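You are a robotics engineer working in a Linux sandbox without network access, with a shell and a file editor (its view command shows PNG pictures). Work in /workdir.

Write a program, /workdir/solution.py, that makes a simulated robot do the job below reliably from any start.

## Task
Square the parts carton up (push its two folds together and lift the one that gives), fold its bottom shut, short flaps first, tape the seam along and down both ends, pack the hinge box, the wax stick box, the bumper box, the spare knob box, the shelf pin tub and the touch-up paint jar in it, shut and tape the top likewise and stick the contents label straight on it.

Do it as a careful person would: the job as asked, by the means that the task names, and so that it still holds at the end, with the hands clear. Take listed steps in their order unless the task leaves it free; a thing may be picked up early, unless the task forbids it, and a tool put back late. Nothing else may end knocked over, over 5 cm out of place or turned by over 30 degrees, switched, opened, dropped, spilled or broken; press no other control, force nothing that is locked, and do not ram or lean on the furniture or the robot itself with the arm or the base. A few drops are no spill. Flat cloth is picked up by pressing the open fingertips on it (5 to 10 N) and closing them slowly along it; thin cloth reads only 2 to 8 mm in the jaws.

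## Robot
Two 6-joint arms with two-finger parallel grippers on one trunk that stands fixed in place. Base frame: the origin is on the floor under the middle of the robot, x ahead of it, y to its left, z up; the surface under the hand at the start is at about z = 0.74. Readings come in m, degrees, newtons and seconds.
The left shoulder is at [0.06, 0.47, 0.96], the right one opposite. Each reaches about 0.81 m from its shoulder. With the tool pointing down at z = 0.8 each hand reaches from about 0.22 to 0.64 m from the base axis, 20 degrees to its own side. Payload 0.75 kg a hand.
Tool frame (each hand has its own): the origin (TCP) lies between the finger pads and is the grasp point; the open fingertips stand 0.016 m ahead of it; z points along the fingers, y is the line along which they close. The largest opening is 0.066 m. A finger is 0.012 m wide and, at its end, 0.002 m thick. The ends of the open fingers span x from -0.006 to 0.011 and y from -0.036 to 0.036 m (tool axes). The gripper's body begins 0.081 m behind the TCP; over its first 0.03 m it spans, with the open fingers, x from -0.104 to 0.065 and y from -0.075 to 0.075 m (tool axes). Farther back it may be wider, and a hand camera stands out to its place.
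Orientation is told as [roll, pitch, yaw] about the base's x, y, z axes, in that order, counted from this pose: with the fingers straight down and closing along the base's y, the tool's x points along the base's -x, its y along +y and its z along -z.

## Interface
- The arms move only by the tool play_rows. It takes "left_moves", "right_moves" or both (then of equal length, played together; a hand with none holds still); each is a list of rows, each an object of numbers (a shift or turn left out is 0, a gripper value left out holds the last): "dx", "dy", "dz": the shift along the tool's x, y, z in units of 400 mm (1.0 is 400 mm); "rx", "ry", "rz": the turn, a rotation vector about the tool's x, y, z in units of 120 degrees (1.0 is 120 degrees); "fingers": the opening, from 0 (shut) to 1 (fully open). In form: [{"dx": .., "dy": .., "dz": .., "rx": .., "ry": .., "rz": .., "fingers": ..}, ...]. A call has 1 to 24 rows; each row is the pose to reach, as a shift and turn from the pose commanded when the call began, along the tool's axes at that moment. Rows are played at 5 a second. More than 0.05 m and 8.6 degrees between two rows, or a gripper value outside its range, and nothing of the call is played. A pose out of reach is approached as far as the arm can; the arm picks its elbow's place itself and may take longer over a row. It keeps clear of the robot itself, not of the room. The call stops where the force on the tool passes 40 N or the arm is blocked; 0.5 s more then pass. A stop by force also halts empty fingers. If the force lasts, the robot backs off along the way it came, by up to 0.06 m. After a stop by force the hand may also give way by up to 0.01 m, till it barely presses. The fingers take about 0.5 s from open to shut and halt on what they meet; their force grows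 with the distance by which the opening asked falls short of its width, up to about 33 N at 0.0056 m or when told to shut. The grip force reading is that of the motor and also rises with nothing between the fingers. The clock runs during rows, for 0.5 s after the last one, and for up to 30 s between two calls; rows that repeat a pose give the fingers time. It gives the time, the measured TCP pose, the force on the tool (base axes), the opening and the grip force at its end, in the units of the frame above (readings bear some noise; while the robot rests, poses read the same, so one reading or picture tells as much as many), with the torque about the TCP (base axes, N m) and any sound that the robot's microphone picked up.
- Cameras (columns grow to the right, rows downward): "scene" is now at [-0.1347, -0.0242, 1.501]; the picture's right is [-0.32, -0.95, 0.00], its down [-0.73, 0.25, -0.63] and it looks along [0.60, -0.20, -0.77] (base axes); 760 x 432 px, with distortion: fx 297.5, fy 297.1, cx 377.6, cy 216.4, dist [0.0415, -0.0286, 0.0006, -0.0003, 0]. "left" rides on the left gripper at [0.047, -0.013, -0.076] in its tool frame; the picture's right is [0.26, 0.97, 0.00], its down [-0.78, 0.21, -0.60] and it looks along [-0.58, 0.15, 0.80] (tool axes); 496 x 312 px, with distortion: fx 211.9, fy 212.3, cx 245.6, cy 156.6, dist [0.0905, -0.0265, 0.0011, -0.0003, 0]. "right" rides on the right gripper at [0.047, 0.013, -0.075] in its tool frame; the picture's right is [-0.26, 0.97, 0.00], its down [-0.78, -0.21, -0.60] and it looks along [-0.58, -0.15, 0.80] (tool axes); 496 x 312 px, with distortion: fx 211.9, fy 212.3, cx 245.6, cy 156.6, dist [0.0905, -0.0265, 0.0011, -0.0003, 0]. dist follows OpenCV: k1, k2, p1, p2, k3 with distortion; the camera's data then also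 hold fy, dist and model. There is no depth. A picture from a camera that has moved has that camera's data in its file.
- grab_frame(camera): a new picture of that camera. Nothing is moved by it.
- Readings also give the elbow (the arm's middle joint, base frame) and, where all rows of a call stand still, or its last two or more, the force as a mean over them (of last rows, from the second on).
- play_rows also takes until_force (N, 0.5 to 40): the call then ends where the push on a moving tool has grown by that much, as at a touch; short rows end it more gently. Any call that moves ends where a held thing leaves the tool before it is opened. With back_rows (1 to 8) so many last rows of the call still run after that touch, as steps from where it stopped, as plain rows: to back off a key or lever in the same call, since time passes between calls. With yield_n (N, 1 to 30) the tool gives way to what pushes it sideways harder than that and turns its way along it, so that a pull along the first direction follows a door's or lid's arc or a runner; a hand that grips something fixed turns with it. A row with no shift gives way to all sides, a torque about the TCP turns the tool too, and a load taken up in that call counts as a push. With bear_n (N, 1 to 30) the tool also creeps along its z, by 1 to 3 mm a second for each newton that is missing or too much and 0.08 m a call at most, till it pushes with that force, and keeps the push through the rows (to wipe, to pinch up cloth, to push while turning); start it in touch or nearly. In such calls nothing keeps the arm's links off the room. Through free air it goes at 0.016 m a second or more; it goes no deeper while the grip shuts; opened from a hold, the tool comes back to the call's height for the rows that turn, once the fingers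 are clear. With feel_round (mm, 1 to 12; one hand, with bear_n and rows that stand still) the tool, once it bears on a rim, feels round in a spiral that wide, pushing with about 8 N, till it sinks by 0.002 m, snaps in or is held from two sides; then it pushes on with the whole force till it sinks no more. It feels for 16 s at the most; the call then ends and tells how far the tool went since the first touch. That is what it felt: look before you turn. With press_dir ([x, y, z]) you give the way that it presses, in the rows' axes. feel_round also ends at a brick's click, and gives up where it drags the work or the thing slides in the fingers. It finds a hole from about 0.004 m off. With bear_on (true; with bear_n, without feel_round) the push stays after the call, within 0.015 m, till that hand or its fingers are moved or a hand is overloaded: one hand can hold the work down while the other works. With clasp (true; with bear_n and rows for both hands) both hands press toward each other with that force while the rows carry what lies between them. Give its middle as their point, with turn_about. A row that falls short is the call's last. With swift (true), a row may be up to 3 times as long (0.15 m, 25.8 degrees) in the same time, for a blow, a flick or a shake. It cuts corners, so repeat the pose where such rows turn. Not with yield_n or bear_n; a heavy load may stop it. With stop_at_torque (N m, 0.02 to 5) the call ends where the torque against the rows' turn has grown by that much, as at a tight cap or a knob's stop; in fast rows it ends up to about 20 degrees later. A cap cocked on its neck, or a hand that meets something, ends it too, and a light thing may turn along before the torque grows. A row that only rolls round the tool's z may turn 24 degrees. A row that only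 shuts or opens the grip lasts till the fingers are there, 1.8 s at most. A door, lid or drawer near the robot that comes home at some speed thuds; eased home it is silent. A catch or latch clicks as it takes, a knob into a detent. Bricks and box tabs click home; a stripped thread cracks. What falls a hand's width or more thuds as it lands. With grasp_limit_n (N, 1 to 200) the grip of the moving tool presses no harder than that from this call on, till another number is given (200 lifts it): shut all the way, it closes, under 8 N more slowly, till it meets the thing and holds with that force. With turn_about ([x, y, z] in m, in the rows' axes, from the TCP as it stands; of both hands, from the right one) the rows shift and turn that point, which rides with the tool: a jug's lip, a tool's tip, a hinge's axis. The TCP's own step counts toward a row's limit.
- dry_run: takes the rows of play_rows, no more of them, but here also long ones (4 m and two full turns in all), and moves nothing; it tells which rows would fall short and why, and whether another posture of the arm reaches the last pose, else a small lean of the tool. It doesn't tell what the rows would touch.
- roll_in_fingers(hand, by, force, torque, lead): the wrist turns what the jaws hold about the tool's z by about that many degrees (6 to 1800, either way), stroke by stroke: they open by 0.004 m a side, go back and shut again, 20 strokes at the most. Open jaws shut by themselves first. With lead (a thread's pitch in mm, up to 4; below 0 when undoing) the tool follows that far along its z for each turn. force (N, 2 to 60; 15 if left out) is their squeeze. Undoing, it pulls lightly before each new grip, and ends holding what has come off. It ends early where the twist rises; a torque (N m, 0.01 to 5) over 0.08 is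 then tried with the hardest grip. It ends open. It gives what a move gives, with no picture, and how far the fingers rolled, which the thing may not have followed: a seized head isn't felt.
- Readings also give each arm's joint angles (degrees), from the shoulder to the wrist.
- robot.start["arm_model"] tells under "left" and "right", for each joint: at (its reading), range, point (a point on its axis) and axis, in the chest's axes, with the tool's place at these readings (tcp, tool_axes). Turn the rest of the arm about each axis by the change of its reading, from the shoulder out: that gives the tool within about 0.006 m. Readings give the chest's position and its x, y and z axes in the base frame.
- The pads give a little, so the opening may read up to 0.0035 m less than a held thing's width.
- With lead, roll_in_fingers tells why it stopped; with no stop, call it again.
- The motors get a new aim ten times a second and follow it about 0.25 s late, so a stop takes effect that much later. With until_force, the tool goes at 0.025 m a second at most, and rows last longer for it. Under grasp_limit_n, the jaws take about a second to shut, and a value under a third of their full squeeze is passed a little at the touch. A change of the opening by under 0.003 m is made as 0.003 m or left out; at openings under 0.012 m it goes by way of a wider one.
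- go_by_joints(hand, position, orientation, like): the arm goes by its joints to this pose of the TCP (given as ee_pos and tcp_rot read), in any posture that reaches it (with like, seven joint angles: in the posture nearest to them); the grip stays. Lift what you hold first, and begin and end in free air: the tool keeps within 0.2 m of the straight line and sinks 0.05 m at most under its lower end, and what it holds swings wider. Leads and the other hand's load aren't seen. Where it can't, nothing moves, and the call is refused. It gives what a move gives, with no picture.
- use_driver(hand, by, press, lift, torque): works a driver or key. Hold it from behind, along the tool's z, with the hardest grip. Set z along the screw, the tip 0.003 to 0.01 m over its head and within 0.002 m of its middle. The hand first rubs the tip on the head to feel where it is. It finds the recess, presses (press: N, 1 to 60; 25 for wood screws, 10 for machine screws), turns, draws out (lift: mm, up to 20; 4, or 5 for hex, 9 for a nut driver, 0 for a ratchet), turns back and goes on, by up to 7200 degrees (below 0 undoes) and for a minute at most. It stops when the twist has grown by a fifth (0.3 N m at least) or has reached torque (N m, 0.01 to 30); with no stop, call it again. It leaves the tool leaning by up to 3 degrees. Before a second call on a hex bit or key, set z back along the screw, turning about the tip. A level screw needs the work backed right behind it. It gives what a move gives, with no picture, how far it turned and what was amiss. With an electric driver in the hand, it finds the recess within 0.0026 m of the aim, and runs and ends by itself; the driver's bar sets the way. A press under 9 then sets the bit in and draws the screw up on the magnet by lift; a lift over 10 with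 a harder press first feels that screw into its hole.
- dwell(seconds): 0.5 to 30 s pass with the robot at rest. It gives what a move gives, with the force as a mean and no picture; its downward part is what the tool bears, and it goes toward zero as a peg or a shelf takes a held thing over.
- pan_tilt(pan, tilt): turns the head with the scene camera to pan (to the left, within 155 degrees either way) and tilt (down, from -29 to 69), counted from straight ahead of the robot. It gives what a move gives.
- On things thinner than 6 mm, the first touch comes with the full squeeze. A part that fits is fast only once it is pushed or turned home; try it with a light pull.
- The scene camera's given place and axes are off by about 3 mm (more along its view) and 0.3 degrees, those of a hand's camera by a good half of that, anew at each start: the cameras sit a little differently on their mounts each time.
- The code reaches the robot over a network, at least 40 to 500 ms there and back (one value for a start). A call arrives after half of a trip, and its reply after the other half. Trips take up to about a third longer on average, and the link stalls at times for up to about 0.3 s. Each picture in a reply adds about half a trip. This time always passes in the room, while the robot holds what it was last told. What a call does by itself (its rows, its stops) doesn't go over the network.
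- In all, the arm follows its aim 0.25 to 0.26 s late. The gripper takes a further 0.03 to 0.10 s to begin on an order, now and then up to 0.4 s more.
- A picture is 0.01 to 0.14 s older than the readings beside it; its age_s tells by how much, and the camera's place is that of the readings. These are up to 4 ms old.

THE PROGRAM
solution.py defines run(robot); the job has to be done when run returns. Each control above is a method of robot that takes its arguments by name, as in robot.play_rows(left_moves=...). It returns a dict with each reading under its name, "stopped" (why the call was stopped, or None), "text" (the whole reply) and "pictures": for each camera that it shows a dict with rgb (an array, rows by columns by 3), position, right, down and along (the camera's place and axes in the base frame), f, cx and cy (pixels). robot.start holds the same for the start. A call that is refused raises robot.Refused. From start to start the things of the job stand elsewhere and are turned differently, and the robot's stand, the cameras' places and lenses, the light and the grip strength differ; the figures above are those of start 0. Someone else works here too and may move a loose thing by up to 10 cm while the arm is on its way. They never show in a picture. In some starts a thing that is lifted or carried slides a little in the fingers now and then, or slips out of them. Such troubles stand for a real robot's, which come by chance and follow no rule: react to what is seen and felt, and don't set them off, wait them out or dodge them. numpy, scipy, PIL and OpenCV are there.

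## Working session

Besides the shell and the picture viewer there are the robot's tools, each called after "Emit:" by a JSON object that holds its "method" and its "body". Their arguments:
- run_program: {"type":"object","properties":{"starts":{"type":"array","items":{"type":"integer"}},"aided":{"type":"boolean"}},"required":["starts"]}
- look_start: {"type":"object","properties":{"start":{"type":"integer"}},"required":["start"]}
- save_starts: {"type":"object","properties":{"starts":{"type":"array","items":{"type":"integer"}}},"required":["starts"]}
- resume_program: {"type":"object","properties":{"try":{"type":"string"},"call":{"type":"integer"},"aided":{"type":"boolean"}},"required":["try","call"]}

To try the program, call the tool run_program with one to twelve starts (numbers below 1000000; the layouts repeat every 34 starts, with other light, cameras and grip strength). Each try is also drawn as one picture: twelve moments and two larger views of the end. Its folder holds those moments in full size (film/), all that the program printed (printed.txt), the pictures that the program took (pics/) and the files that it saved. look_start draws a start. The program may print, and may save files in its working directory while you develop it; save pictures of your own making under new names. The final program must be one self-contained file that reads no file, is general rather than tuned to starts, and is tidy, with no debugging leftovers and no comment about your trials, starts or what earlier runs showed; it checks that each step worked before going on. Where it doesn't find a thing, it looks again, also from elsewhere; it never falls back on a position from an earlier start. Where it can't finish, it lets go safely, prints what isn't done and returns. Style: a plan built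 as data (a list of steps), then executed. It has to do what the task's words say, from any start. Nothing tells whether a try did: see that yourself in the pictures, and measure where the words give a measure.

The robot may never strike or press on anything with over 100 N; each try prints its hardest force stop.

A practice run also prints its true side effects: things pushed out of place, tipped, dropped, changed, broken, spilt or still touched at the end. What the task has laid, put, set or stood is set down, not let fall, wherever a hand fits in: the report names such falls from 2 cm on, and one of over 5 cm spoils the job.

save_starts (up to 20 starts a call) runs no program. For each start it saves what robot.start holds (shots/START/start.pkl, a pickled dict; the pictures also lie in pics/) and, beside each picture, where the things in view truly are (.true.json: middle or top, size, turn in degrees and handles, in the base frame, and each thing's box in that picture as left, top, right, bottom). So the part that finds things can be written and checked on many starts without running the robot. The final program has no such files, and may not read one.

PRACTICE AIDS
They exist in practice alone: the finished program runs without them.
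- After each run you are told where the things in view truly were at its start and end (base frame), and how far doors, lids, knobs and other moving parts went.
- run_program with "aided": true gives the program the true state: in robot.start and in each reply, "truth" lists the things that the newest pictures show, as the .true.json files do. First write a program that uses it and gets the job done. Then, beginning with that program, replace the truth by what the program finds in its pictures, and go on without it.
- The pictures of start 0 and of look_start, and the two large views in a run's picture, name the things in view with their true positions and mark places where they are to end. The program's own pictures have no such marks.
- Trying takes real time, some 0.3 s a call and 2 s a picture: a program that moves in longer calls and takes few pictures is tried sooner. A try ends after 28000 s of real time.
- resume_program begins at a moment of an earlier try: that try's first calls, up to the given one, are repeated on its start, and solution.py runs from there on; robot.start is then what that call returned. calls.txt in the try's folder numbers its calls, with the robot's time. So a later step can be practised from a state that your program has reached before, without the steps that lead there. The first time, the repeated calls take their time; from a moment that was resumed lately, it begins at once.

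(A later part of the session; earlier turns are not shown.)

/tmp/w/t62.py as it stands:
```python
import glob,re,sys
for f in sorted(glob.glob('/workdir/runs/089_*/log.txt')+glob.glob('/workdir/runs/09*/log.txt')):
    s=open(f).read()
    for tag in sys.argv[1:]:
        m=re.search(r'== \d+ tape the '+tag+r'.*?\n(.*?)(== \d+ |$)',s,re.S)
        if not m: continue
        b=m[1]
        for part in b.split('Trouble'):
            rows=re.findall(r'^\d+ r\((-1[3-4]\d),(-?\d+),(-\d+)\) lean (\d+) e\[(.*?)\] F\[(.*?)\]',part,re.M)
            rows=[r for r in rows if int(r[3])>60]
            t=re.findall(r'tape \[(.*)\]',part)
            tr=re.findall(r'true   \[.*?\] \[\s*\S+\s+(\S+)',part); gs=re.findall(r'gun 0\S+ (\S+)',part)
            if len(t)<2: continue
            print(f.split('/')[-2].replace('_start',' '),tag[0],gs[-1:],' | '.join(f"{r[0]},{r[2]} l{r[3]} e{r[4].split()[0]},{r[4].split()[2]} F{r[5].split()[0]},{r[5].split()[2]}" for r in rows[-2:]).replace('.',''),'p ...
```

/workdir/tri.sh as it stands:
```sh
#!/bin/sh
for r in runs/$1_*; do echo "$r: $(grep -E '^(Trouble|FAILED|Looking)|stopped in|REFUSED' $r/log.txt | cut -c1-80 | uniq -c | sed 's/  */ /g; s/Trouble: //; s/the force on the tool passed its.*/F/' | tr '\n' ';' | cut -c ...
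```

Emit:
{"method": "run_program", "body": {"starts": [84,70,107,108,68,72,76,77,78,81,83,85], "aided": true}}

```text
start 84: the program ran to its end; ended at 1681 s after 902 calls; force stops 0; side effects: none; picture: runs/091_start84/film.png
truly, at the start (base frame, m): parts carton middle [0.457, -0.281, 0.742], turned -77.0 degrees; hinge box middle [0.361, 0.038, 0.76], turned -163.0 degrees; parts carton inside top [0.413, -0.291, 0.828], turned -77.0 degrees; wax stick box middle [0.367, -0.052, 0.751], turned 31.0 degrees; bumper box middle [0.598, 0.129, 0.75], turned 101.0 degrees; spare knob box middle [0.467, -0.089, 0.76], turned 107.0 degrees; shelf pin tub middle [0.449, 0.09, 0.757], turned 166.0 degrees; touch-up paint jar middle [0.472, 0.001, 0.761], turned 154.0 degrees; contents label middle [0.563, 0.01, 0.815], turned -89.0 degrees; parts carton front bottom flap middle [0.365, -0.301, 0.742], turned to 0.0 degrees (shut 90.0, open 0.0); parts carton left bottom flap middle [0.361, -0.266, 0.749], turned to 0.0 degrees (shut 90.0, open 0.0); parts carton back bottom flap middle [0.402, -0.467, 0.752], turned to 0.0 degrees (shut 90.0, open 0.0); parts carton left wall middle [0.449, -0.247, 0.749], turned to 2.0 degrees (shut 90.0, open 0.0); parts carton back wall middle [0.494, -0.447, 0.752], turned to 178.0 degrees (shut 90.0, open 0.0); parts carton left top flap middle [0.537, -0.227, 0.749], turned to 0.0 degrees (shut 90.0, open 0.0); parts carton front top flap middle [0.548, -0.261, 0.742], turned to 0.0 degrees (shut 90.0, open 0.0)
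truly, at the end (base frame, m): parts carton middle [0.481, -0.084, 0.792], turned -64.0 degrees; contents label middle [0.445, -0.105, 0.845], turned -154.0 degrees; red tape gun middle [0.505, -0.672, 0.769], turned 21.0 degrees
truly, parts that move: parts carton front bottom flap turns from 90 (shut) to 0 (open) degrees: 0 at the start, 0 to 90.3 on the way, 90 at the end; parts carton left bottom flap turns from 90 (shut) to 0 (open) degrees: 0 at the start, 0 to 139.1 on the way, 89.7 at the end; parts carton back bottom flap turns from 90 (shut) to 0 (open) degrees: 0 at the start, 0 to 90.3 on the way, 90 at the end; parts carton left wall turns from 90 (shut) to 0 (open) degrees: 2 at the start, 2 to 135 on the way, 89.8 at the end; parts carton back wall turns from 90 (shut) to 0 (open) degrees: 178 at the start, 45 to 178 on the way, 90.2 at the end; parts carton left top flap turns from 90 (shut) to 0 (open) degrees: 0 at the start, 0 to 139.1 on the way, 90 at the end; parts carton front top flap turns from 90 (shut) to 0 (open) degrees: 0 at the start, -0.2 to 90.3 on the way, 90.3 at the end; parts carton right bottom flap turns from 90 (shut) to 0 (open) degrees: -0 at the start, -0 to 139.9 on the way, 89.7 at the end

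start 70: the program ran to its end; ended at 2046 s after 898 calls; force stops 5, the hardest at 51 N; side effects: none; picture: runs/091_start70/film.png
truly, at the start (base frame, m): parts carton middle [0.39, -0.347, 0.742], turned -68.0 degrees; hinge box middle [0.29, 0.003, 0.76], turned 63.0 degrees; parts carton inside top [0.349, -0.364, 0.828], turned -68.0 degrees; wax stick box middle [0.263, -0.143, 0.751], turned -90.0 degrees; bumper box middle [0.389, 0.055, 0.75], turned -90.0 degrees; spare knob box middle [0.538, -0.135, 0.76], turned -159.0 degrees; shelf pin tub middle [0.356, -0.123, 0.757], turned -175.0 degrees; touch-up paint jar middle [0.435, -0.099, 0.761], turned 123.0 degrees; contents label middle [0.551, 0.021, 0.815], turned -109.0 degrees; parts carton left bottom flap middle [0.293, -0.349, 0.749], turned to 0.0 degrees (shut 90.0, open 0.0); parts carton front bottom flap middle [0.303, -0.383, 0.742], turned to 0.0 degrees (shut 90.0, open 0.0); blue plug middle [0.456, 0.403, 0.747], turned -90.0 degrees; parts carton left wall middle [0.377, -0.315, 0.749], turned to 2.0 degrees (shut 90.0, open 0.0); blue light lead middle [0.346, 0.355, 0.743]; parts carton left top flap middle [0.46, -0.281, 0.749], turned to 0.0 degrees (shut 90.0, open 0.0); parts carton front top flap middle [0.477, -0.312, 0.742], turned to 0.0 degrees (shut 90.0, open 0.0)
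truly, at the end (base frame, m): parts carton middle [0.482, -0.087, 0.792], turned -64.0 degrees; contents label middle [0.446, -0.103, 0.845], turned -155.0 degrees; red tape gun middle [0.496, -0.724, 0.769], turned 11.0 degrees
truly, parts that move: parts carton left bottom flap turns from 90 (shut) to 0 (open) degrees: 0 at the start, 0 to 139 on the way, 89.7 at the end; parts carton front bottom flap turns from 90 (shut) to 0 (open) degrees: 0 at the start, 0 to 90.3 on the way, 90 at the end; parts carton left wall turns from 90 (shut) to 0 (open) degrees: 2 at the start, 2 to 135 on the way, 89.7 at the end; parts carton left top flap turns from 90 (shut) to 0 (open) degrees: 0 at the start, 0 to 139 on the way, 90 at the end; parts carton front top flap turns from 90 (shut) to 0 (open) degrees: 0 at the start, -0.8 to 90.3 on the way, 90.3 at the end; parts carton back bottom flap turns from 90 (shut) to 0 (open) degrees: 0 at the start, 0 to 90.3 on the way, 90 at the end; parts carton back wall turns from 90 (shut) to 0 (open) degrees: 178 at the start, 45 to 178 on the way, 90.3 at the end; parts carton back top flap turns from 90 (shut) to 0 (open) degrees: 0 at the start, 0 to 90.3 on the way, 89.6 at the end

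start 107: the program ran to its end; ended at 1648 s after 840 calls; force stops 1, the hardest at 40 N; side effects: none; picture: runs/091_start107/film.png
truly, at the start (base frame, m): parts carton middle [0.435, -0.283, 0.742], turned -98.0 degrees; hinge box middle [0.349, 0.115, 0.76], turned 85.0 degrees; parts carton inside top [0.391, -0.276, 0.828], turned -98.0 degrees; wax stick box middle [0.358, -0.03, 0.751], turned 105.0 degrees; bumper box middle [0.633, 0.078, 0.75], turned 10.0 degrees; spare knob box middle [0.427, -0.01, 0.76], turned 77.0 degrees; shelf pin tub middle [0.508, 0.094, 0.757], turned 37.0 degrees; touch-up paint jar middle [0.442, 0.076, 0.761], turned 1.0 degrees; contents label middle [0.52, -0.04, 0.815], turned -107.0 degrees; parts carton left bottom flap middle [0.351, -0.235, 0.749], turned to 0.0 degrees (shut 90.0, open 0.0); parts carton front bottom flap middle [0.342, -0.269, 0.742], turned to 0.0 degrees (shut 90.0, open 0.0); parts carton left wall middle [0.44, -0.248, 0.749], turned to 2.0 degrees (shut 90.0, open 0.0); label feeder middle [0.545, -0.047, 0.777], turned -107.0 degrees; green light lead middle [0.396, 0.22, 0.743]; parts carton back bottom flap middle [0.318, -0.438, 0.752], turned to 0.0 degrees (shut 90.0, open 0.0); green plug middle [0.506, 0.172, 0.747], turned -90.0 degrees
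truly, at the end (base frame, m): parts carton middle [0.461, -0.12, 0.792], turned -68.0 degrees; contents label middle [0.424, -0.138, 0.845], turned -158.0 degrees
truly, parts that move: parts carton left bottom flap turns from 90 (shut) to 0 (open) degrees: 0 at the start, 0 to 139 on the way, 89.7 at the end; parts carton front bottom flap turns from 90 (shut) to 0 (open) degrees: 0 at the start, 0 to 90.3 on the way, 90 at the end; parts carton left wall turns from 90 (shut) to 0 (open) degrees: 2 at the start, 2 to 135 on the way, 89.6 at the end; parts carton back bottom flap turns from 90 (shut) to 0 (open) degrees: 0 at the start, 0 to 90.3 on the way, 90 at the end; parts carton back wall turns from 90 (shut) to 0 (open) degrees: 178 at the start, 45 to 178 on the way, 90.4 at the end; parts carton left top flap turns from 90 (shut) to 0 (open) degrees: 0 at the start, 0 to 139.2 on the way, 90 at the end; parts carton front top flap turns from 90 (shut) to 0 (open) degrees: 0 at the start, -1.3 to 90.3 on the way, 90.3 at the end; parts carton back top flap turns from 90 (shut) to 0 (open) degrees: 0 at the start, -1.3 to 90.3 on the way, 89.8 at the end

start 108: the program ran to its end; ended at 1765 s after 892 calls; force stops 0; side effects: none; picture: runs/091_start108/film.png
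truly, at the start (base frame, m): hinge box middle [0.341, 0.087, 0.76], turned -66.0 degrees; parts carton inside top [0.488, -0.267, 0.828], turned -110.0 degrees; wax stick box middle [0.333, -0.062, 0.751], turned -92.0 degrees; bumper box middle [0.603, 0.121, 0.75], turned -176.0 degrees; spare knob box middle [0.496, -0.095, 0.76], turned 170.0 degrees; shelf pin tub middle [0.423, 0.07, 0.757], turned 5.0 degrees; touch-up paint jar middle [0.402, -0.037, 0.761], turned 156.0 degrees; contents label middle [0.505, 0.017, 0.815], turned -95.0 degrees; parts carton back bottom flap middle [0.383, -0.409, 0.752], turned to 0.0 degrees (shut 90.0, open 0.0); label feeder middle [0.531, 0.015, 0.777], turned -95.0 degrees; green light lead middle [0.396, 0.22, 0.743]; parts carton back wall middle [0.471, -0.442, 0.752], turned to 178.0 degrees (shut 90.0, open 0.0); parts carton front bottom flap middle [0.442, -0.25, 0.742], turned to 0.0 degrees (shut 90.0, open 0.0); parts carton right bottom flap middle [0.374, -0.444, 0.745], turned to -0.0 degrees (shut 90.0, open 0.0); parts carton left bottom flap middle [0.458, -0.219, 0.749], turned to 0.0 degrees (shut 90.0, open 0.0); green plug middle [0.506, 0.172, 0.747], turned -90.0 degrees
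truly, at the end (base frame, m): parts carton middle [0.439, -0.091, 0.792], turned -71.0 degrees; contents label middle [0.4, -0.103, 0.845], turned -162.0 degrees
truly, parts that move: parts carton back bottom flap turns from 90 (shut) to 0 (open) degrees: 0 at the start, 0 to 90.3 on the way, 90 at the end; parts carton back wall turns from 90 (shut) to 0 (open) degrees: 178 at the start, 45 to 178 on the way, 90.2 at the end; parts carton front bottom flap turns from 90 (shut) to 0 (open) degrees: 0 at the start, 0 to 90.3 on the way, 90 at the end; parts carton right bottom flap turns from 90 (shut) to 0 (open) degrees: -0 at the start, -0 to 139.4 on the way, 89.7 at the end; parts carton left bottom flap turns from 90 (shut) to 0 (open) degrees: 0 at the start, 0 to 139.1 on the way, 89.7 at the end; parts carton left wall turns from 90 (shut) to 0 (open) degrees: 2 at the start, 2 to 135 on the way, 89.8 at the end; parts carton left top flap turns from 90 (shut) to 0 (open) degrees: 0 at the start, 0 to 139 on the way, 90 at the end; parts carton back top flap turns from 90 (shut) to 0 (open) degrees: 0 at the start, 0 to 90.3 on the way, 89.8 at the end

start 68: the program ran to its end; ended at 1612 s after 852 calls; force stops 0; side effects: none; picture: runs/091_start68/film.png
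truly, at the start (base frame, m): parts carton middle [0.47, -0.26, 0.742], turned -90.0 degrees; hinge box middle [0.308, 0.049, 0.76], turned 97.0 degrees; parts carton inside top [0.425, -0.26, 0.828], turned -90.0 degrees; wax stick box middle [0.345, -0.045, 0.751], turned -89.0 degrees; bumper box middle [0.424, 0.112, 0.75], turned 159.0 degrees; spare knob box middle [0.42, -0.045, 0.76], turned -89.0 degrees; shelf pin tub middle [0.502, 0.003, 0.757], turned 146.0 degrees; touch-up paint jar middle [0.414, 0.019, 0.761], turned -159.0 degrees; contents label middle [0.59, 0.005, 0.815], turned -90.0 degrees; parts carton left wall middle [0.47, -0.225, 0.749], turned to 2.0 degrees (shut 90.0, open 0.0); parts carton left bottom flap middle [0.38, -0.225, 0.749], turned to 0.0 degrees (shut 90.0, open 0.0); parts carton front bottom flap middle [0.376, -0.26, 0.742], turned to 0.0 degrees (shut 90.0, open 0.0); parts carton back wall middle [0.47, -0.43, 0.752], turned to 178.0 degrees (shut 90.0, open 0.0); parts carton left top flap middle [0.56, -0.225, 0.749], turned to 0.0 degrees (shut 90.0, open 0.0); parts carton front top flap middle [0.564, -0.26, 0.742], turned to 0.0 degrees (shut 90.0, open 0.0); parts carton back bottom flap middle [0.376, -0.43, 0.752], turned to 0.0 degrees (shut 90.0, open 0.0)
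truly, at the end (base frame, m): parts carton middle [0.481, -0.083, 0.792], turned -64.0 degrees; contents label middle [0.443, -0.102, 0.845], turned -156.0 degrees; red tape gun middle [0.491, -0.69, 0.769], turned 8.0 degrees
truly, parts that move: parts carton left wall turns from 90 (shut) to 0 (open) degrees: 2 at the start, 2 to 135 on the way, 89.7 at the end; parts carton left bottom flap turns from 90 (shut) to 0 (open) degrees: 0 at the start, 0 to 139 on the way, 89.7 at the end; parts carton front bottom flap turns from 90 (shut) to 0 (open) degrees: 0 at the start, 0 to 90.3 on the way, 90 at the end; parts carton back wall turns from 90 (shut) to 0 (open) degrees: 178 at the start, 45 to 178 on the way, 90.3 at the end; parts carton left top flap turns from 90 (shut) to 0 (open) degrees: 0 at the start, 0 to 139 on the way, 90 at the end; parts carton front top flap turns from 90 (shut) to 0 (open) degrees: 0 at the start, -1.5 to 90.3 on the way, 90.3 at the end; parts carton back bottom flap turns from 90 (shut) to 0 (open) degrees: 0 at the start, 0 to 90.3 on the way, 90 at the end; parts carton back top flap turns from 90 (shut) to 0 (open) degrees: 0 at the start, 0 to 90.3 on the way, 89.7 at the end

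start 72: the program ran to its end; ended at 1593 s after 859 calls; force stops 0; side effects: none; picture: runs/091_start72/film.png
truly, at the start (base frame, m): parts carton middle [0.47, -0.31, 0.742], turned -90.0 degrees; hinge box middle [0.373, 0.029, 0.76], turned -73.0 degrees; parts carton inside top [0.425, -0.31, 0.828], turned -90.0 degrees; wax stick box middle [0.345, -0.095, 0.751], turned -89.0 degrees; bumper box middle [0.428, -0.076, 0.75], turned 118.0 degrees; spare knob box middle [0.573, -0.153, 0.76], turned -88.0 degrees; shelf pin tub middle [0.459, 0.076, 0.757], turned 95.0 degrees; touch-up paint jar middle [0.495, -0.095, 0.761], turned -90.0 degrees; contents label middle [0.59, -0.045, 0.815], turned -90.0 degrees; parts carton front bottom flap middle [0.376, -0.31, 0.742], turned to 0.0 degrees (shut 90.0, open 0.0); parts carton left bottom flap middle [0.38, -0.275, 0.749], turned to 0.0 degrees (shut 90.0, open 0.0); parts carton back bottom flap middle [0.376, -0.48, 0.752], turned to 0.0 degrees (shut 90.0, open 0.0); green light lead middle [0.396, 0.17, 0.743]; parts carton left wall middle [0.47, -0.275, 0.749], turned to 2.0 degrees (shut 90.0, open 0.0); parts carton back wall middle [0.47, -0.48, 0.752], turned to 178.0 degrees (shut 90.0, open 0.0); green plug middle [0.506, 0.122, 0.747], turned -90.0 degrees
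truly, at the end (base frame, m): parts carton middle [0.47, -0.101, 0.792], turned -64.0 degrees; contents label middle [0.433, -0.119, 0.845], turned -155.0 degrees; red tape gun middle [0.491, -0.742, 0.769], turned 11.0 degrees
truly, parts that move: parts carton front bottom flap turns from 90 (shut) to 0 (open) degrees: 0 at the start, 0 to 90.3 on the way, 90 at the end; parts carton left bottom flap turns from 90 (shut) to 0 (open) degrees: 0 at the start, 0 to 139.2 on the way, 89.7 at the end; parts carton back bottom flap turns from 90 (shut) to 0 (open) degrees: 0 at the start, 0 to 90.3 on the way, 90 at the end; parts carton left wall turns from 90 (shut) to 0 (open) degrees: 2 at the start, 2 to 135 on the way, 89.7 at the end; parts carton back wall turns from 90 (shut) to 0 (open) degrees: 178 at the start, 45 to 178 on the way, 90.3 at the end; parts carton left top flap turns from 90 (shut) to 0 (open) degrees: 0 at the start, 0 to 139 on the way, 90 at the end; parts carton back top flap turns from 90 (shut) to 0 (open) degrees: 0 at the start, -0.4 to 90.3 on the way, 89.8 at the end; parts carton right bottom flap turns from 90 (shut) to 0 (open) degrees: -0 at the start, -0 to 139.3 on the way, 89.7 at the end

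start 76: the program ran to its end; ended at 1822 s after 860 calls; force stops 0; side effects: none; picture: runs/091_start76/film.png
truly, at the start (base frame, m): hinge box middle [0.337, 0.099, 0.76], turned -103.0 degrees; parts carton inside top [0.426, -0.276, 0.828], turned -86.0 degrees; wax stick box middle [0.423, 0.046, 0.751], turned -98.0 degrees; bumper box middle [0.395, -0.06, 0.75], turned 162.0 degrees; spare knob box middle [0.575, 0.13, 0.76], turned 103.0 degrees; shelf pin tub middle [0.615, -0.109, 0.757], turned -103.0 degrees; touch-up paint jar middle [0.511, -0.063, 0.761], turned -72.0 degrees; contents label middle [0.594, 0.014, 0.815], turned -86.0 degrees; parts carton back bottom flap middle [0.388, -0.448, 0.752], turned to 0.0 degrees (shut 90.0, open 0.0); parts carton front bottom flap middle [0.377, -0.279, 0.742], turned to 0.0 degrees (shut 90.0, open 0.0); parts carton left bottom flap middle [0.378, -0.244, 0.749], turned to 0.0 degrees (shut 90.0, open 0.0); parts carton back wall middle [0.482, -0.442, 0.752], turned to 178.0 degrees (shut 90.0, open 0.0); parts carton left wall middle [0.468, -0.238, 0.749], turned to 2.0 degrees (shut 90.0, open 0.0); blue plug middle [0.506, 0.453, 0.747], turned -90.0 degrees; blue light lead middle [0.396, 0.405, 0.743]; parts carton back top flap middle [0.575, -0.436, 0.752], turned to 0.0 degrees (shut 90.0, open 0.0)
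truly, at the end (base frame, m): parts carton middle [0.482, -0.105, 0.792], turned -65.0 degrees; contents label middle [0.444, -0.121, 0.845], turned -155.0 degrees; red tape gun middle [0.478, -0.657, 0.769], turned 23.0 degrees
truly, parts that move: parts carton back bottom flap turns from 90 (shut) to 0 (open) degrees: 0 at the start, 0 to 90.3 on the way, 90 at the end; parts carton front bottom flap turns from 90 (shut) to 0 (open) degrees: 0 at the start, 0 to 90.3 on the way, 90 at the end; parts carton left bottom flap turns from 90 (shut) to 0 (open) degrees: 0 at the start, 0 to 139.2 on the way, 89.7 at the end; parts carton back wall turns from 90 (shut) to 0 (open) degrees: 178 at the start, 45 to 178 on the way, 90.3 at the end; parts carton left wall turns from 90 (shut) to 0 (open) degrees: 2 at the start, 2 to 135 on the way, 89.7 at the end; parts carton back top flap turns from 90 (shut) to 0 (open) degrees: 0 at the start, 0 to 90.3 on the way, 89.8 at the end; parts carton left top flap turns from 90 (shut) to 0 (open) degrees: 0 at the start, 0 to 138.8 on the way, 90 at the end; parts carton front top flap turns from 90 (shut) to 0 (open) degrees: 0 at the start, -0.1 to 90.3 on the way, 90.3 at the end

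start 77: the program ran to its end; ended at 1613 s after 802 calls; force stops 0; side effects: none; picture: runs/091_start77/film.png
truly, at the start (base frame, m): parts carton middle [0.467, -0.19, 0.742], turned -64.0 degrees; hinge box middle [0.395, 0.151, 0.76], turned 113.0 degrees; parts carton inside top [0.427, -0.209, 0.828], turned -64.0 degrees; wax stick box middle [0.366, 0.036, 0.751], turned -116.0 degrees; bumper box middle [0.518, 0.173, 0.75], turned 123.0 degrees; spare knob box middle [0.445, -0.003, 0.76], turned -128.0 degrees; shelf pin tub middle [0.599, 0.261, 0.757], turned 0.0 degrees; touch-up paint jar middle [0.521, 0.08, 0.761], turned 71.0 degrees; contents label middle [0.641, 0.088, 0.815], turned -102.0 degrees; parts carton left bottom flap middle [0.371, -0.198, 0.749], turned to 0.0 degrees (shut 90.0, open 0.0); parts carton front bottom flap middle [0.383, -0.231, 0.742], turned to 0.0 degrees (shut 90.0, open 0.0); parts carton left wall middle [0.452, -0.158, 0.749], turned to 2.0 degrees (shut 90.0, open 0.0); parts carton left top flap middle [0.533, -0.119, 0.749], turned to 0.0 degrees (shut 90.0, open 0.0); parts carton back bottom flap middle [0.458, -0.384, 0.752], turned to 0.0 degrees (shut 90.0, open 0.0); parts carton front top flap middle [0.552, -0.149, 0.742], turned to 0.0 degrees (shut 90.0, open 0.0); parts carton back wall middle [0.542, -0.342, 0.752], turned to 178.0 degrees (shut 90.0, open 0.0)
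truly, at the end (base frame, m): parts carton middle [0.468, -0.084, 0.792], turned -64.0 degrees; contents label middle [0.43, -0.106, 0.845], turned -154.0 degrees; red tape gun middle [0.478, -0.582, 0.769], turned -1.0 degrees
truly, parts that move: parts carton left bottom flap turns from 90 (shut) to 0 (open) degrees: 0 at the start, 0 to 139.3 on the way, 89.7 at the end; parts carton front bottom flap turns from 90 (shut) to 0 (open) degrees: 0 at the start, 0 to 90.3 on the way, 90 at the end; parts carton left wall turns from 90 (shut) to 0 (open) degrees: 2 at the start, 2 to 135 on the way, 89.7 at the end; parts carton left top flap turns from 90 (shut) to 0 (open) degrees: 0 at the start, 0 to 139.1 on the way, 90 at the end; parts carton back bottom flap turns from 90 (shut) to 0 (open) degrees: 0 at the start, 0 to 90.3 on the way, 90 at the end; parts carton front top flap turns from 90 (shut) to 0 (open) degrees: 0 at the start, -0.6 to 90.3 on the way, 90.3 at the end; parts carton back wall turns from 90 (shut) to 0 (open) degrees: 178 at the start, 45 to 178 on the way, 90.3 at the end; parts carton right bottom flap turns from 90 (shut) to 0 (open) degrees: -0 at the start, -0 to 139.7 on the way, 89.7 at the end

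start 78: the program ran to its end; ended at 1600 s after 873 calls; force stops 0; side effects: none; picture: runs/091_start78/film.png
truly, at the start (base frame, m): parts carton middle [0.47, -0.264, 0.742], turned -88.0 degrees; hinge box middle [0.344, 0.085, 0.76], turned 4.0 degrees; parts carton inside top [0.425, -0.266, 0.828], turned -88.0 degrees; wax stick box middle [0.372, -0.034, 0.751], turned -158.0 degrees; bumper box middle [0.448, 0.083, 0.75], turned -178.0 degrees; spare knob box middle [0.451, -0.103, 0.76], turned 12.0 degrees; shelf pin tub middle [0.531, 0.049, 0.757], turned -150.0 degrees; touch-up paint jar middle [0.479, -0.028, 0.761], turned 178.0 degrees; contents label middle [0.628, 0.045, 0.815], turned -108.0 degrees; parts carton back bottom flap middle [0.381, -0.437, 0.752], turned to 0.0 degrees (shut 90.0, open 0.0); parts carton back wall middle [0.475, -0.434, 0.752], turned to 178.0 degrees (shut 90.0, open 0.0); parts carton front bottom flap middle [0.376, -0.267, 0.742], turned to 0.0 degrees (shut 90.0, open 0.0); parts carton back top flap middle [0.569, -0.431, 0.752], turned to 0.0 degrees (shut 90.0, open 0.0); parts carton left bottom flap middle [0.379, -0.232, 0.749], turned to 0.0 degrees (shut 90.0, open 0.0); parts carton left wall middle [0.469, -0.229, 0.749], turned to 2.0 degrees (shut 90.0, open 0.0); parts carton front top flap middle [0.564, -0.262, 0.742], turned to 0.0 degrees (shut 90.0, open 0.0)
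truly, at the end (base frame, m): parts carton middle [0.483, -0.098, 0.792], turned -64.0 degrees; contents label middle [0.447, -0.12, 0.845], turned -154.0 degrees; red tape gun middle [0.475, -0.643, 0.769], turned 20.0 degrees
truly, parts that move: parts carton back bottom flap turns from 90 (shut) to 0 (open) degrees: 0 at the start, 0 to 90.3 on the way, 90 at the end; parts carton back wall turns from 90 (shut) to 0 (open) degrees: 178 at the start, 45 to 178 on the way, 90.2 at the end; parts carton front bottom flap turns from 90 (shut) to 0 (open) degrees: 0 at the start, 0 to 90.3 on the way, 90 at the end; parts carton back top flap turns from 90 (shut) to 0 (open) degrees: 0 at the start, 0 to 90.3 on the way, 89.9 at the end; parts carton left bottom flap turns from 90 (shut) to 0 (open) degrees: 0 at the start, 0 to 138.9 on the way, 89.7 at the end; parts carton left wall turns from 90 (shut) to 0 (open) degrees: 2 at the start, 2 to 135 on the way, 89.8 at the end; parts carton front top flap turns from 90 (shut) to 0 (open) degrees: 0 at the start, -0.7 to 90.3 on the way, 90.3 at the end; parts carton left top flap turns from 90 (shut) to 0 (open) degrees: 0 at the start, 0 to 138.9 on the way, 90 at the end

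start 81: the program ran to its end; ended at 1581 s after 849 calls; force stops 0; side effects: none; picture: runs/091_start81/film.png
truly, at the start (base frame, m): hinge box middle [0.413, 0.051, 0.76], turned 120.0 degrees; parts carton inside top [0.425, -0.26, 0.828], turned -90.0 degrees; wax stick box middle [0.506, -0.045, 0.751], turned 69.0 degrees; bumper box middle [0.57, 0.107, 0.75], turned -22.0 degrees; spare knob box middle [0.314, -0.073, 0.76], turned -76.0 degrees; shelf pin tub middle [0.331, 0.132, 0.757], turned 42.0 degrees; touch-up paint jar middle [0.329, 0.069, 0.761], turned 92.0 degrees; contents label middle [0.59, 0.005, 0.815], turned -90.0 degrees; parts carton back bottom flap middle [0.376, -0.43, 0.752], turned to 0.0 degrees (shut 90.0, open 0.0); parts carton front bottom flap middle [0.376, -0.26, 0.742], turned to 0.0 degrees (shut 90.0, open 0.0); parts carton back wall middle [0.47, -0.43, 0.752], turned to 178.0 degrees (shut 90.0, open 0.0); parts carton left bottom flap middle [0.38, -0.225, 0.749], turned to 0.0 degrees (shut 90.0, open 0.0); parts carton left wall middle [0.47, -0.225, 0.749], turned to 2.0 degrees (shut 90.0, open 0.0); parts carton back top flap middle [0.564, -0.43, 0.752], turned to 0.0 degrees (shut 90.0, open 0.0); parts carton front top flap middle [0.564, -0.26, 0.742], turned to 0.0 degrees (shut 90.0, open 0.0); parts carton left top flap middle [0.56, -0.225, 0.749], turned to 0.0 degrees (shut 90.0, open 0.0)
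truly, at the end (base frame, m): parts carton middle [0.481, -0.102, 0.792], turned -65.0 degrees; contents label middle [0.445, -0.119, 0.845], turned -155.0 degrees; red tape gun middle [0.485, -0.68, 0.769], turned 7.0 degrees
truly, parts that move: parts carton back bottom flap turns from 90 (shut) to 0 (open) degrees: 0 at the start, 0 to 90.3 on the way, 90 at the end; parts carton front bottom flap turns from 90 (shut) to 0 (open) degrees: 0 at the start, 0 to 90.3 on the way, 90 at the end; parts carton back wall turns from 90 (shut) to 0 (open) degrees: 178 at the start, 45 to 178 on the way, 90.4 at the end; parts carton left bottom flap turns from 90 (shut) to 0 (open) degrees: 0 at the start, 0 to 139.4 on the way, 89.7 at the end; parts carton left wall turns from 90 (shut) to 0 (open) degrees: 2 at the start, 2 to 135 on the way, 89.6 at the end; parts carton back top flap turns from 90 (shut) to 0 (open) degrees: 0 at the start, 0 to 90.3 on the way, 89.7 at the end; parts carton front top flap turns from 90 (shut) to 0 (open) degrees: 0 at the start, -0.6 to 90.3 on the way, 90.3 at the end; parts carton left top flap turns from 90 (shut) to 0 (open) degrees: 0 at the start, 0 to 139.2 on the way, 90 at the end

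start 83: the program ran to its end; ended at 1599 s after 842 calls; force stops 0; side effects: none; picture: runs/091_start83/film.png
truly, at the start (base frame, m): parts carton middle [0.47, -0.16, 0.742], turned -90.0 degrees; hinge box middle [0.379, 0.114, 0.76], turned 134.0 degrees; parts carton inside top [0.425, -0.16, 0.828], turned -90.0 degrees; wax stick box middle [0.493, -0.005, 0.751], turned 171.0 degrees; bumper box middle [0.37, 0.013, 0.75], turned 65.0 degrees; spare knob box middle [0.463, 0.06, 0.76], turned 94.0 degrees; shelf pin tub middle [0.425, 0.228, 0.757], turned -176.0 degrees; touch-up paint jar middle [0.581, 0.202, 0.761], turned 87.0 degrees; contents label middle [0.59, 0.105, 0.815], turned -90.0 degrees; parts carton left bottom flap middle [0.38, -0.125, 0.749], turned to 0.0 degrees (shut 90.0, open 0.0); green light lead middle [0.396, 0.32, 0.743]; green plug middle [0.506, 0.272, 0.747], turned -90.0 degrees; parts carton left wall middle [0.47, -0.125, 0.749], turned to 2.0 degrees (shut 90.0, open 0.0); label feeder middle [0.616, 0.105, 0.777], turned -90.0 degrees; parts carton front bottom flap middle [0.376, -0.16, 0.742], turned to 0.0 degrees (shut 90.0, open 0.0); parts carton left top flap middle [0.56, -0.125, 0.749], turned to 0.0 degrees (shut 90.0, open 0.0)
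truly, at the end (base frame, m): parts carton middle [0.481, -0.085, 0.792], turned -64.0 degrees; contents label middle [0.447, -0.104, 0.845], turned -149.0 degrees; red tape gun middle [0.494, -0.595, 0.769], turned 10.0 degrees
truly, parts that move: parts carton left bottom flap turns from 90 (shut) to 0 (open) degrees: 0 at the start, 0 to 139.3 on the way, 89.7 at the end; parts carton left wall turns from 90 (shut) to 0 (open) degrees: 2 at the start, 2 to 135 on the way, 89.7 at the end; parts carton front bottom flap turns from 90 (shut) to 0 (open) degrees: 0 at the start, 0 to 90.3 on the way, 90 at the end; parts carton left top flap turns from 90 (shut) to 0 (open) degrees: 0 at the start, 0 to 138.9 on the way, 90 at the end; parts carton front top flap turns from 90 (shut) to 0 (open) degrees: 0 at the start, 0 to 90.3 on the way, 90.3 at the end; parts carton back bottom flap turns from 90 (shut) to 0 (open) degrees: 0 at the start, 0 to 90.3 on the way, 90 at the end; parts carton back wall turns from 90 (shut) to 0 (open) degrees: 178 at the start, 45 to 178 on the way, 90.3 at the end; parts carton back top flap turns from 90 (shut) to 0 (open) degrees: 0 at the start, -0.3 to 90.3 on the way, 89.8 at the end

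start 85: the program ran to its end; ended at 1922 s after 902 calls; force stops 0; side effects: none; picture: runs/091_start85/film.png
truly, at the start (base frame, m): hinge box middle [0.33, -0.02, 0.76], turned -93.0 degrees; parts carton inside top [0.466, -0.269, 0.828], turned -112.0 degrees; wax stick box middle [0.446, -0.047, 0.751], turned 76.0 degrees; bumper box middle [0.403, 0.096, 0.75], turned -109.0 degrees; spare knob box middle [0.486, 0.122, 0.76], turned 6.0 degrees; shelf pin tub middle [0.591, -0.104, 0.757], turned -70.0 degrees; touch-up paint jar middle [0.512, 0.004, 0.761], turned 174.0 degrees; contents label middle [0.597, 0.027, 0.815], turned -79.0 degrees; parts carton front bottom flap middle [0.42, -0.251, 0.742], turned to 0.0 degrees (shut 90.0, open 0.0); parts carton left bottom flap middle [0.437, -0.22, 0.749], turned to 0.0 degrees (shut 90.0, open 0.0); parts carton back bottom flap middle [0.356, -0.408, 0.752], turned to 0.0 degrees (shut 90.0, open 0.0); parts carton left wall middle [0.52, -0.254, 0.749], turned to 2.0 degrees (shut 90.0, open 0.0); parts carton right bottom flap middle [0.346, -0.442, 0.745], turned to -0.0 degrees (shut 90.0, open 0.0); parts carton back wall middle [0.443, -0.443, 0.752], turned to 178.0 degrees (shut 90.0, open 0.0); green light lead middle [0.396, 0.22, 0.743]; green plug middle [0.506, 0.172, 0.747], turned -90.0 degrees
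truly, at the end (base frame, m): parts carton middle [0.468, -0.103, 0.792], turned -65.0 degrees; contents label middle [0.431, -0.123, 0.845], turned -155.0 degrees; red tape gun middle [0.483, -0.679, 0.769], turned -4.0 degrees
truly, parts that move: parts carton front bottom flap turns from 90 (shut) to 0 (open) degrees: 0 at the start, 0 to 90.3 on the way, 90 at the end; parts carton left bottom flap turns from 90 (shut) to 0 (open) degrees: 0 at the start, 0 to 139.2 on the way, 89.7 at the end; parts carton back bottom flap turns from 90 (shut) to 0 (open) degrees: 0 at the start, 0 to 90.3 on the way, 90 at the end; parts carton left wall turns from 90 (shut) to 0 (open) degrees: 2 at the start, 2 to 135 on the way, 89.8 at the end; parts carton right bottom flap turns from 90 (shut) to 0 (open) degrees: -0 at the start, -0 to 139.3 on the way, 89.7 at the end; parts carton back wall turns from 90 (shut) to 0 (open) degrees: 178 at the start, 45 to 178 on the way, 90.2 at the end; parts carton left top flap turns from 90 (shut) to 0 (open) degrees: 0 at the start, 0 to 139.2 on the way, 90 at the end; parts carton back top flap turns from 90 (shut) to 0 (open) degrees: 0 at the start, -0.2 to 90.3 on the way, 89.8 at the end
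```

```bash
cd /workdir; ./tri.sh 091 | cut -c1-330; for f in runs/091_*/log.txt; do echo $(echo $f | cut -d/ -f2 | cut -c10-) $(awk '/== 23/,0' $f | grep -E "label (u|pivot|at)|  turn" | sed 's/^#[0-9]* label //; s/ z[-0-9]* / /; s/ tilt.*//; s/  label //' | awk '/turn|goal/{printf "%s ",$0; next}/pivot/{printf "[P%.1f %.2f] ",$2,$3; next}/^at/{printf "AT%.1f", $NF; next}{printf "%s,%s,%s ",$1,$2,$3}' | sed 's/yaw//g' | cut -c1-250); done; python3 /tmp/w/t62.py bottom top | grep ^091 | awk '{print $2,$3,$4,$(NF-3),$(NF-2),$NF}' | paste - - - -
```

```text
runs/091_start107:  1 >> 244 ['stopped in row 5 (left hand): F;
runs/091_start108: 
runs/091_start68:  1 >> 83 ['stopped in row 5 (left hand): the held thing left the tool; the comma; 1 something slipped out of the left hand; 1 >> REFUSED 496 go_by_joints it found no way there; nothing moved [ 49. -5. ;
runs/091_start70:  1 >> 171 ['stopped in row 15 (left hand): F; 1 >> 172 ['stopped in row 5 (left hand): F; 1 >> 173 ['stopped in row 4 (left hand): F; 1 >> 174 ['stopped in row 4 (left hand): F; 1 the left arm finds no free way; 1 >> REFUSED 192 go_by_joints it found no way there; nothing moved [ 32. 18. ; 1 >> 274 ['stopped in
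runs/091_start72:  1 the bumper box is not where it was;
runs/091_start76:  1 >> REFUSED 141 go_by_joints it found no way there; nothing moved [ -25. 9.; 1 >> REFUSED 826 go_by_joints it found no way there; nothing moved [45. 38. 0.;
runs/091_start77: 
runs/091_start78:  1 >> REFUSED 167 go_by_joints it found no way there; nothing moved [ -27. 11.;
runs/091_start81: 
runs/091_start83:  1 >> REFUSED 489 go_by_joints it found no way there; nothing moved [ 45. -5. ;
runs/091_start84:  1 the fingers missed the shelf pin tub; 1 >> REFUSED 193 go_by_joints it found no way there; nothing moved [ -21. 10.;
runs/091_start85:  1 the fingers missed the hinge box; 1 >> 180 ['stopped in row 5 (left hand): the held thing left the tool; the comm; 1 something slipped out of the left hand; 1 >> REFUSED 870 go_by_joints it found no way there; nothing moved [45. 38. 0.;
107 turn -35 u-101,a149,49 u11,a43,-2 [P-0.9 1.00] u2,a46,-1 u2,a46,-1 u0,a46,-1 u0,a46,-1 u0,a46,-1 u0,a46,-1 u0,a46,-1 u0,a46,-0 AT-0.4
108 turn -35 u-121,a151,64 u11,a45,-1 [P2.1 0.97] u-1,a45,-2 u-1,a45,-1 u-3,a46,-1 u-3,a46,-1 u-3,a46,-1 u-3,a46,-1 u-3,a46,-1 u-3,a46,-1 AT-1.2
68 turn -40 u-71,a192,62 u11,a44,-2 [P-2.4 0.82] u0,a44,-2 u0,a44,-2 u-1,a44,-2 u-1,a44,-2 u-1,a44,-2 u-1,a44,-2 u-1,a44,-2 u-1,a45,-2 AT-2.0
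70 turn -35 u-115,a179,44 u13,a42,-1 [P-0.9 1.00] u2,a46,-1 u1,a47,-1 u-1,a46,-1 u-1,a46,-1 u-1,a46,-1 u-1,a46,-1 u-1,a46,-1 u-1,a46,-1 AT-0.0
72 turn -50 u-39,a190,62 u12,a46,-1 [P-1.1 0.88] u0,a45,-1 u1,a46,-1 u-1,a46,-1 u-1,a46,-1 u-1,a46,-1 u-1,a46,-1 u-1,a46,-1 u-1,a46,-1 AT-1.3
76 turn -35 u-93,a205,66 u12,a47,-1 [P-1.8 0.88] u1,a45,-1 u1,a44,-1 u-1,a45,-1 u-1,a45,-1 u-1,a45,-1 u-1,a45,-1 u-1,a45,-1 u-1,a44,-1 AT-1.0
77 turn -40 u-125,a295,51 u13,a43,-2 [P-1.0 1.00] u3,a42,-1 u2,a42,-1 u0,a42,-1 u0,a42,-1 u0,a42,-1 u0,a42,-1 u0,a42,-1 u0,a42,-0 AT-0.5
78 turn -35 u-114,a263,46 u12,a47,-0 [P-2.0 0.76] u4,a45,-0 u3,a45,-0 u2,a45,-0 u2,a45,-0 u2,a45,-0 u2,a45,-0 u2,a45,-0 u2,a45,-0 AT0.2
81 turn -35 u-90,a197,62 u11,a43,-2 [P-3.3 0.80] u-0,a44,-1 u-0,a44,-1 u-2,a45,-1 u-2,a45,-1 u-2,a45,-1 u-2,a45,-1 u-2,a45,-1 u-2,a45,-1 AT-1.0
83 turn -40 u-165,a237,63 u11,a44,-1 [P-5.2 0.84] u2,a47,4 u2,a47,5 u-0,a47,5 u-0,a47,5 u-0,a47,5 u-0,a47,5 u-0,a47,5 u-0,a47,5 AT4.0
84 turn -40 u-92,a172,63 u12,a47,-1 [P-0.5 0.97] u2,a45,-1 u2,a45,0 u1,a46,0 u1,a46,0 u1,a46,0 u1,a46,0 u1,a46,0 u1,a46,-0 AT-0.6
85 turn -40 u-96,a219,73 u13,a44,-1 [P-1.9 0.93] u2,a42,-1 u2,a42,-1 u0,a43,-1 u0,a43,-1 u0,a43,-1 u0,a43,-1 u0,a43,-1 u0,a43,-1 AT-0.6
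107 b ['32.6'] ['-2.1', '-2.8'] 5	107 t ['32.8'] ['-1.7', '-2.2'] 5	108 b ['33.2'] ['-1.', '-2.1'] 5	108 t ['32.6'] ['-0.3', '-0.9'] 5
68 b ['31.6'] ['-0.9', '-1.8'] 5	68 t ['32.2'] ['0.1', '-1.6'] 5	70 b ['28.1'] ['5.2', '3.2'] 5	70 t ['27.6'] ['1.9', '0.5'] 5
72 b ['29.0'] ['-2.1', '-2.2'] 5	72 t ['28.8'] ['-2.5', '-3.2'] 5	76 b ['19.8'] ['-3.5', '-3.6'] 5	76 t ['19.3'] ['-3.', '-3.3'] 5
77 b ['27.5'] ['-2.4', '-3.1'] 5	77 t ['27.2'] ['-1.3', '-2.9'] 5	78 b ['21.1'] ['-1.', '-3.6'] 5	78 t ['21.1'] ['-1.3', '-1.7'] 5
81 b ['31.0'] ['-2.4', '-3.5'] 5	81 t ['31.2'] ['-2.4', '-4.2'] 5	83 b ['24.5'] ['-1.5', '-6.2'] 5	83 t ['24.9'] ['-0.2', '-1.2'] 5
84 b ['27.1'] ['1.5', '0.2'] 5	84 t ['27.3'] ['-2.6', '-3.'] 5	85 b ['25.3'] ['-1.3', '-3.'] 5	85 t ['25.0'] ['-1.3', '-4.4'] 5
```

```bash
cd /workdir && cat solution.py && wc -l src/*.py && grep -n "def label_pivot" -A45 src/skills.py
```

```text
for _f in ('core','world','cam','calib','vision','carton','things','finding','ways','skills','plan','dev','dev2'): exec(compile(open(f'/workdir/src/{_f}.py').read(),_f,'exec'))
def run(robot): devrun(robot)
    10 src/calib.py
   169 src/cam.py
   109 src/carton.py
   444 src/core.py
    88 src/dev.py
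    99 src/dev2.py
   257 src/finding.py
   140 src/old_skills.py
    88 src/plan.py
   836 src/skills.py
    72 src/steps0.py
    51 src/steps1.py
   126 src/things.py
   169 src/vision.py
   212 src/ways.py
   261 src/world.py
  3131 total
790:    def label_pivot(self):
791-        """How far the label has turned between the fingers."""
792-        p, axes = self.pose(L)
793-        for pan in (-10, 5, -25):
794-            pivot, share = fit_hanging_label(p + 0.016 * axes[:, 2], axes @ pinch_axes(0, self.turn).T, self.scene(pan))
795-            print('  label pivot', pivot, share)  # DEV
796-            if share > 0.5:
797-                return pivot if abs(pivot) > 4 else 0.0
798-        self.let_go(L)
799-        self.grip(L, 0.35)
800-        raise Trouble("the label is not between the fingers")
801-
802-    def lay_label(self):
803-        """Lay the label down; the right hand holds it there while the left one lets go."""
804-        K = self.get_ready(self.see_carton, lambda K: {L: laying_way(K, self.turn)}, {L: None}); label_true(self, K)
805-        way = laying_way(K, self.turn - self.label_pivot())
806-        self.go(L, *way[1])
807-        self.settle(L)
808-        self.trace({L: way[2:-2]}, step=0.005); label_true(self, K); show(self, L)
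809-        self.make_ready(R, dab_way(K, 0.03), 0.7)
810-        self.settle(R)
811-        self.trace({R: dab_way(K, 0.03)[1:]}, step=0.01); label_true(self, K)
812-        self.let_go(L)
813-        self.grip(L, 0.15)
814-        self.trace({L: way[-2:-1]}, step=0.004)
815-        self.trace({L: way[-1:]}); label_true(self, K)
816-
817-    def press_label(self):
818-        """Press the label on all along, and see that it lies straight on the carton."""
819-        K = self.carton
820-        self.rest(L)
821-        if self.arm[R].push.any():
822-            self.trace({R: dab_way(K, 0.03)[1:2]}, step=0.012)
823-        else:
824-            self.make_ready(R, dab_way(K, 0.046), 0.7)
825-        for along in (0.046, 0, -0.025, -0.048):
826-            _, over, near, on = dab_way(K, along)
827-            self.trace({R: [over, near, on]}, step=0.012); label_true(self, K)
828-            self.trace({R: [near, over]}, step=0.012)
829-        self.trace({R: dab_way(K, along)[:1]})
830-        self.rest()
831-        K = self.see_carton(); label_true(self, K)
832-        top = K.at(0, 0, 0.002)
833-        label = self.search("label on the carton", lambda view: find_label(view, top - 0.12, top + 0.12, top[2], K.yaw), fit_label, (-10, 5, -25))
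834-        print('  label at', (label.middle - top) @ rot(Z, K.yaw), label.yaw - K.yaw)  # DEV
835-        if abs(label.yaw - K.yaw) > 6:
```

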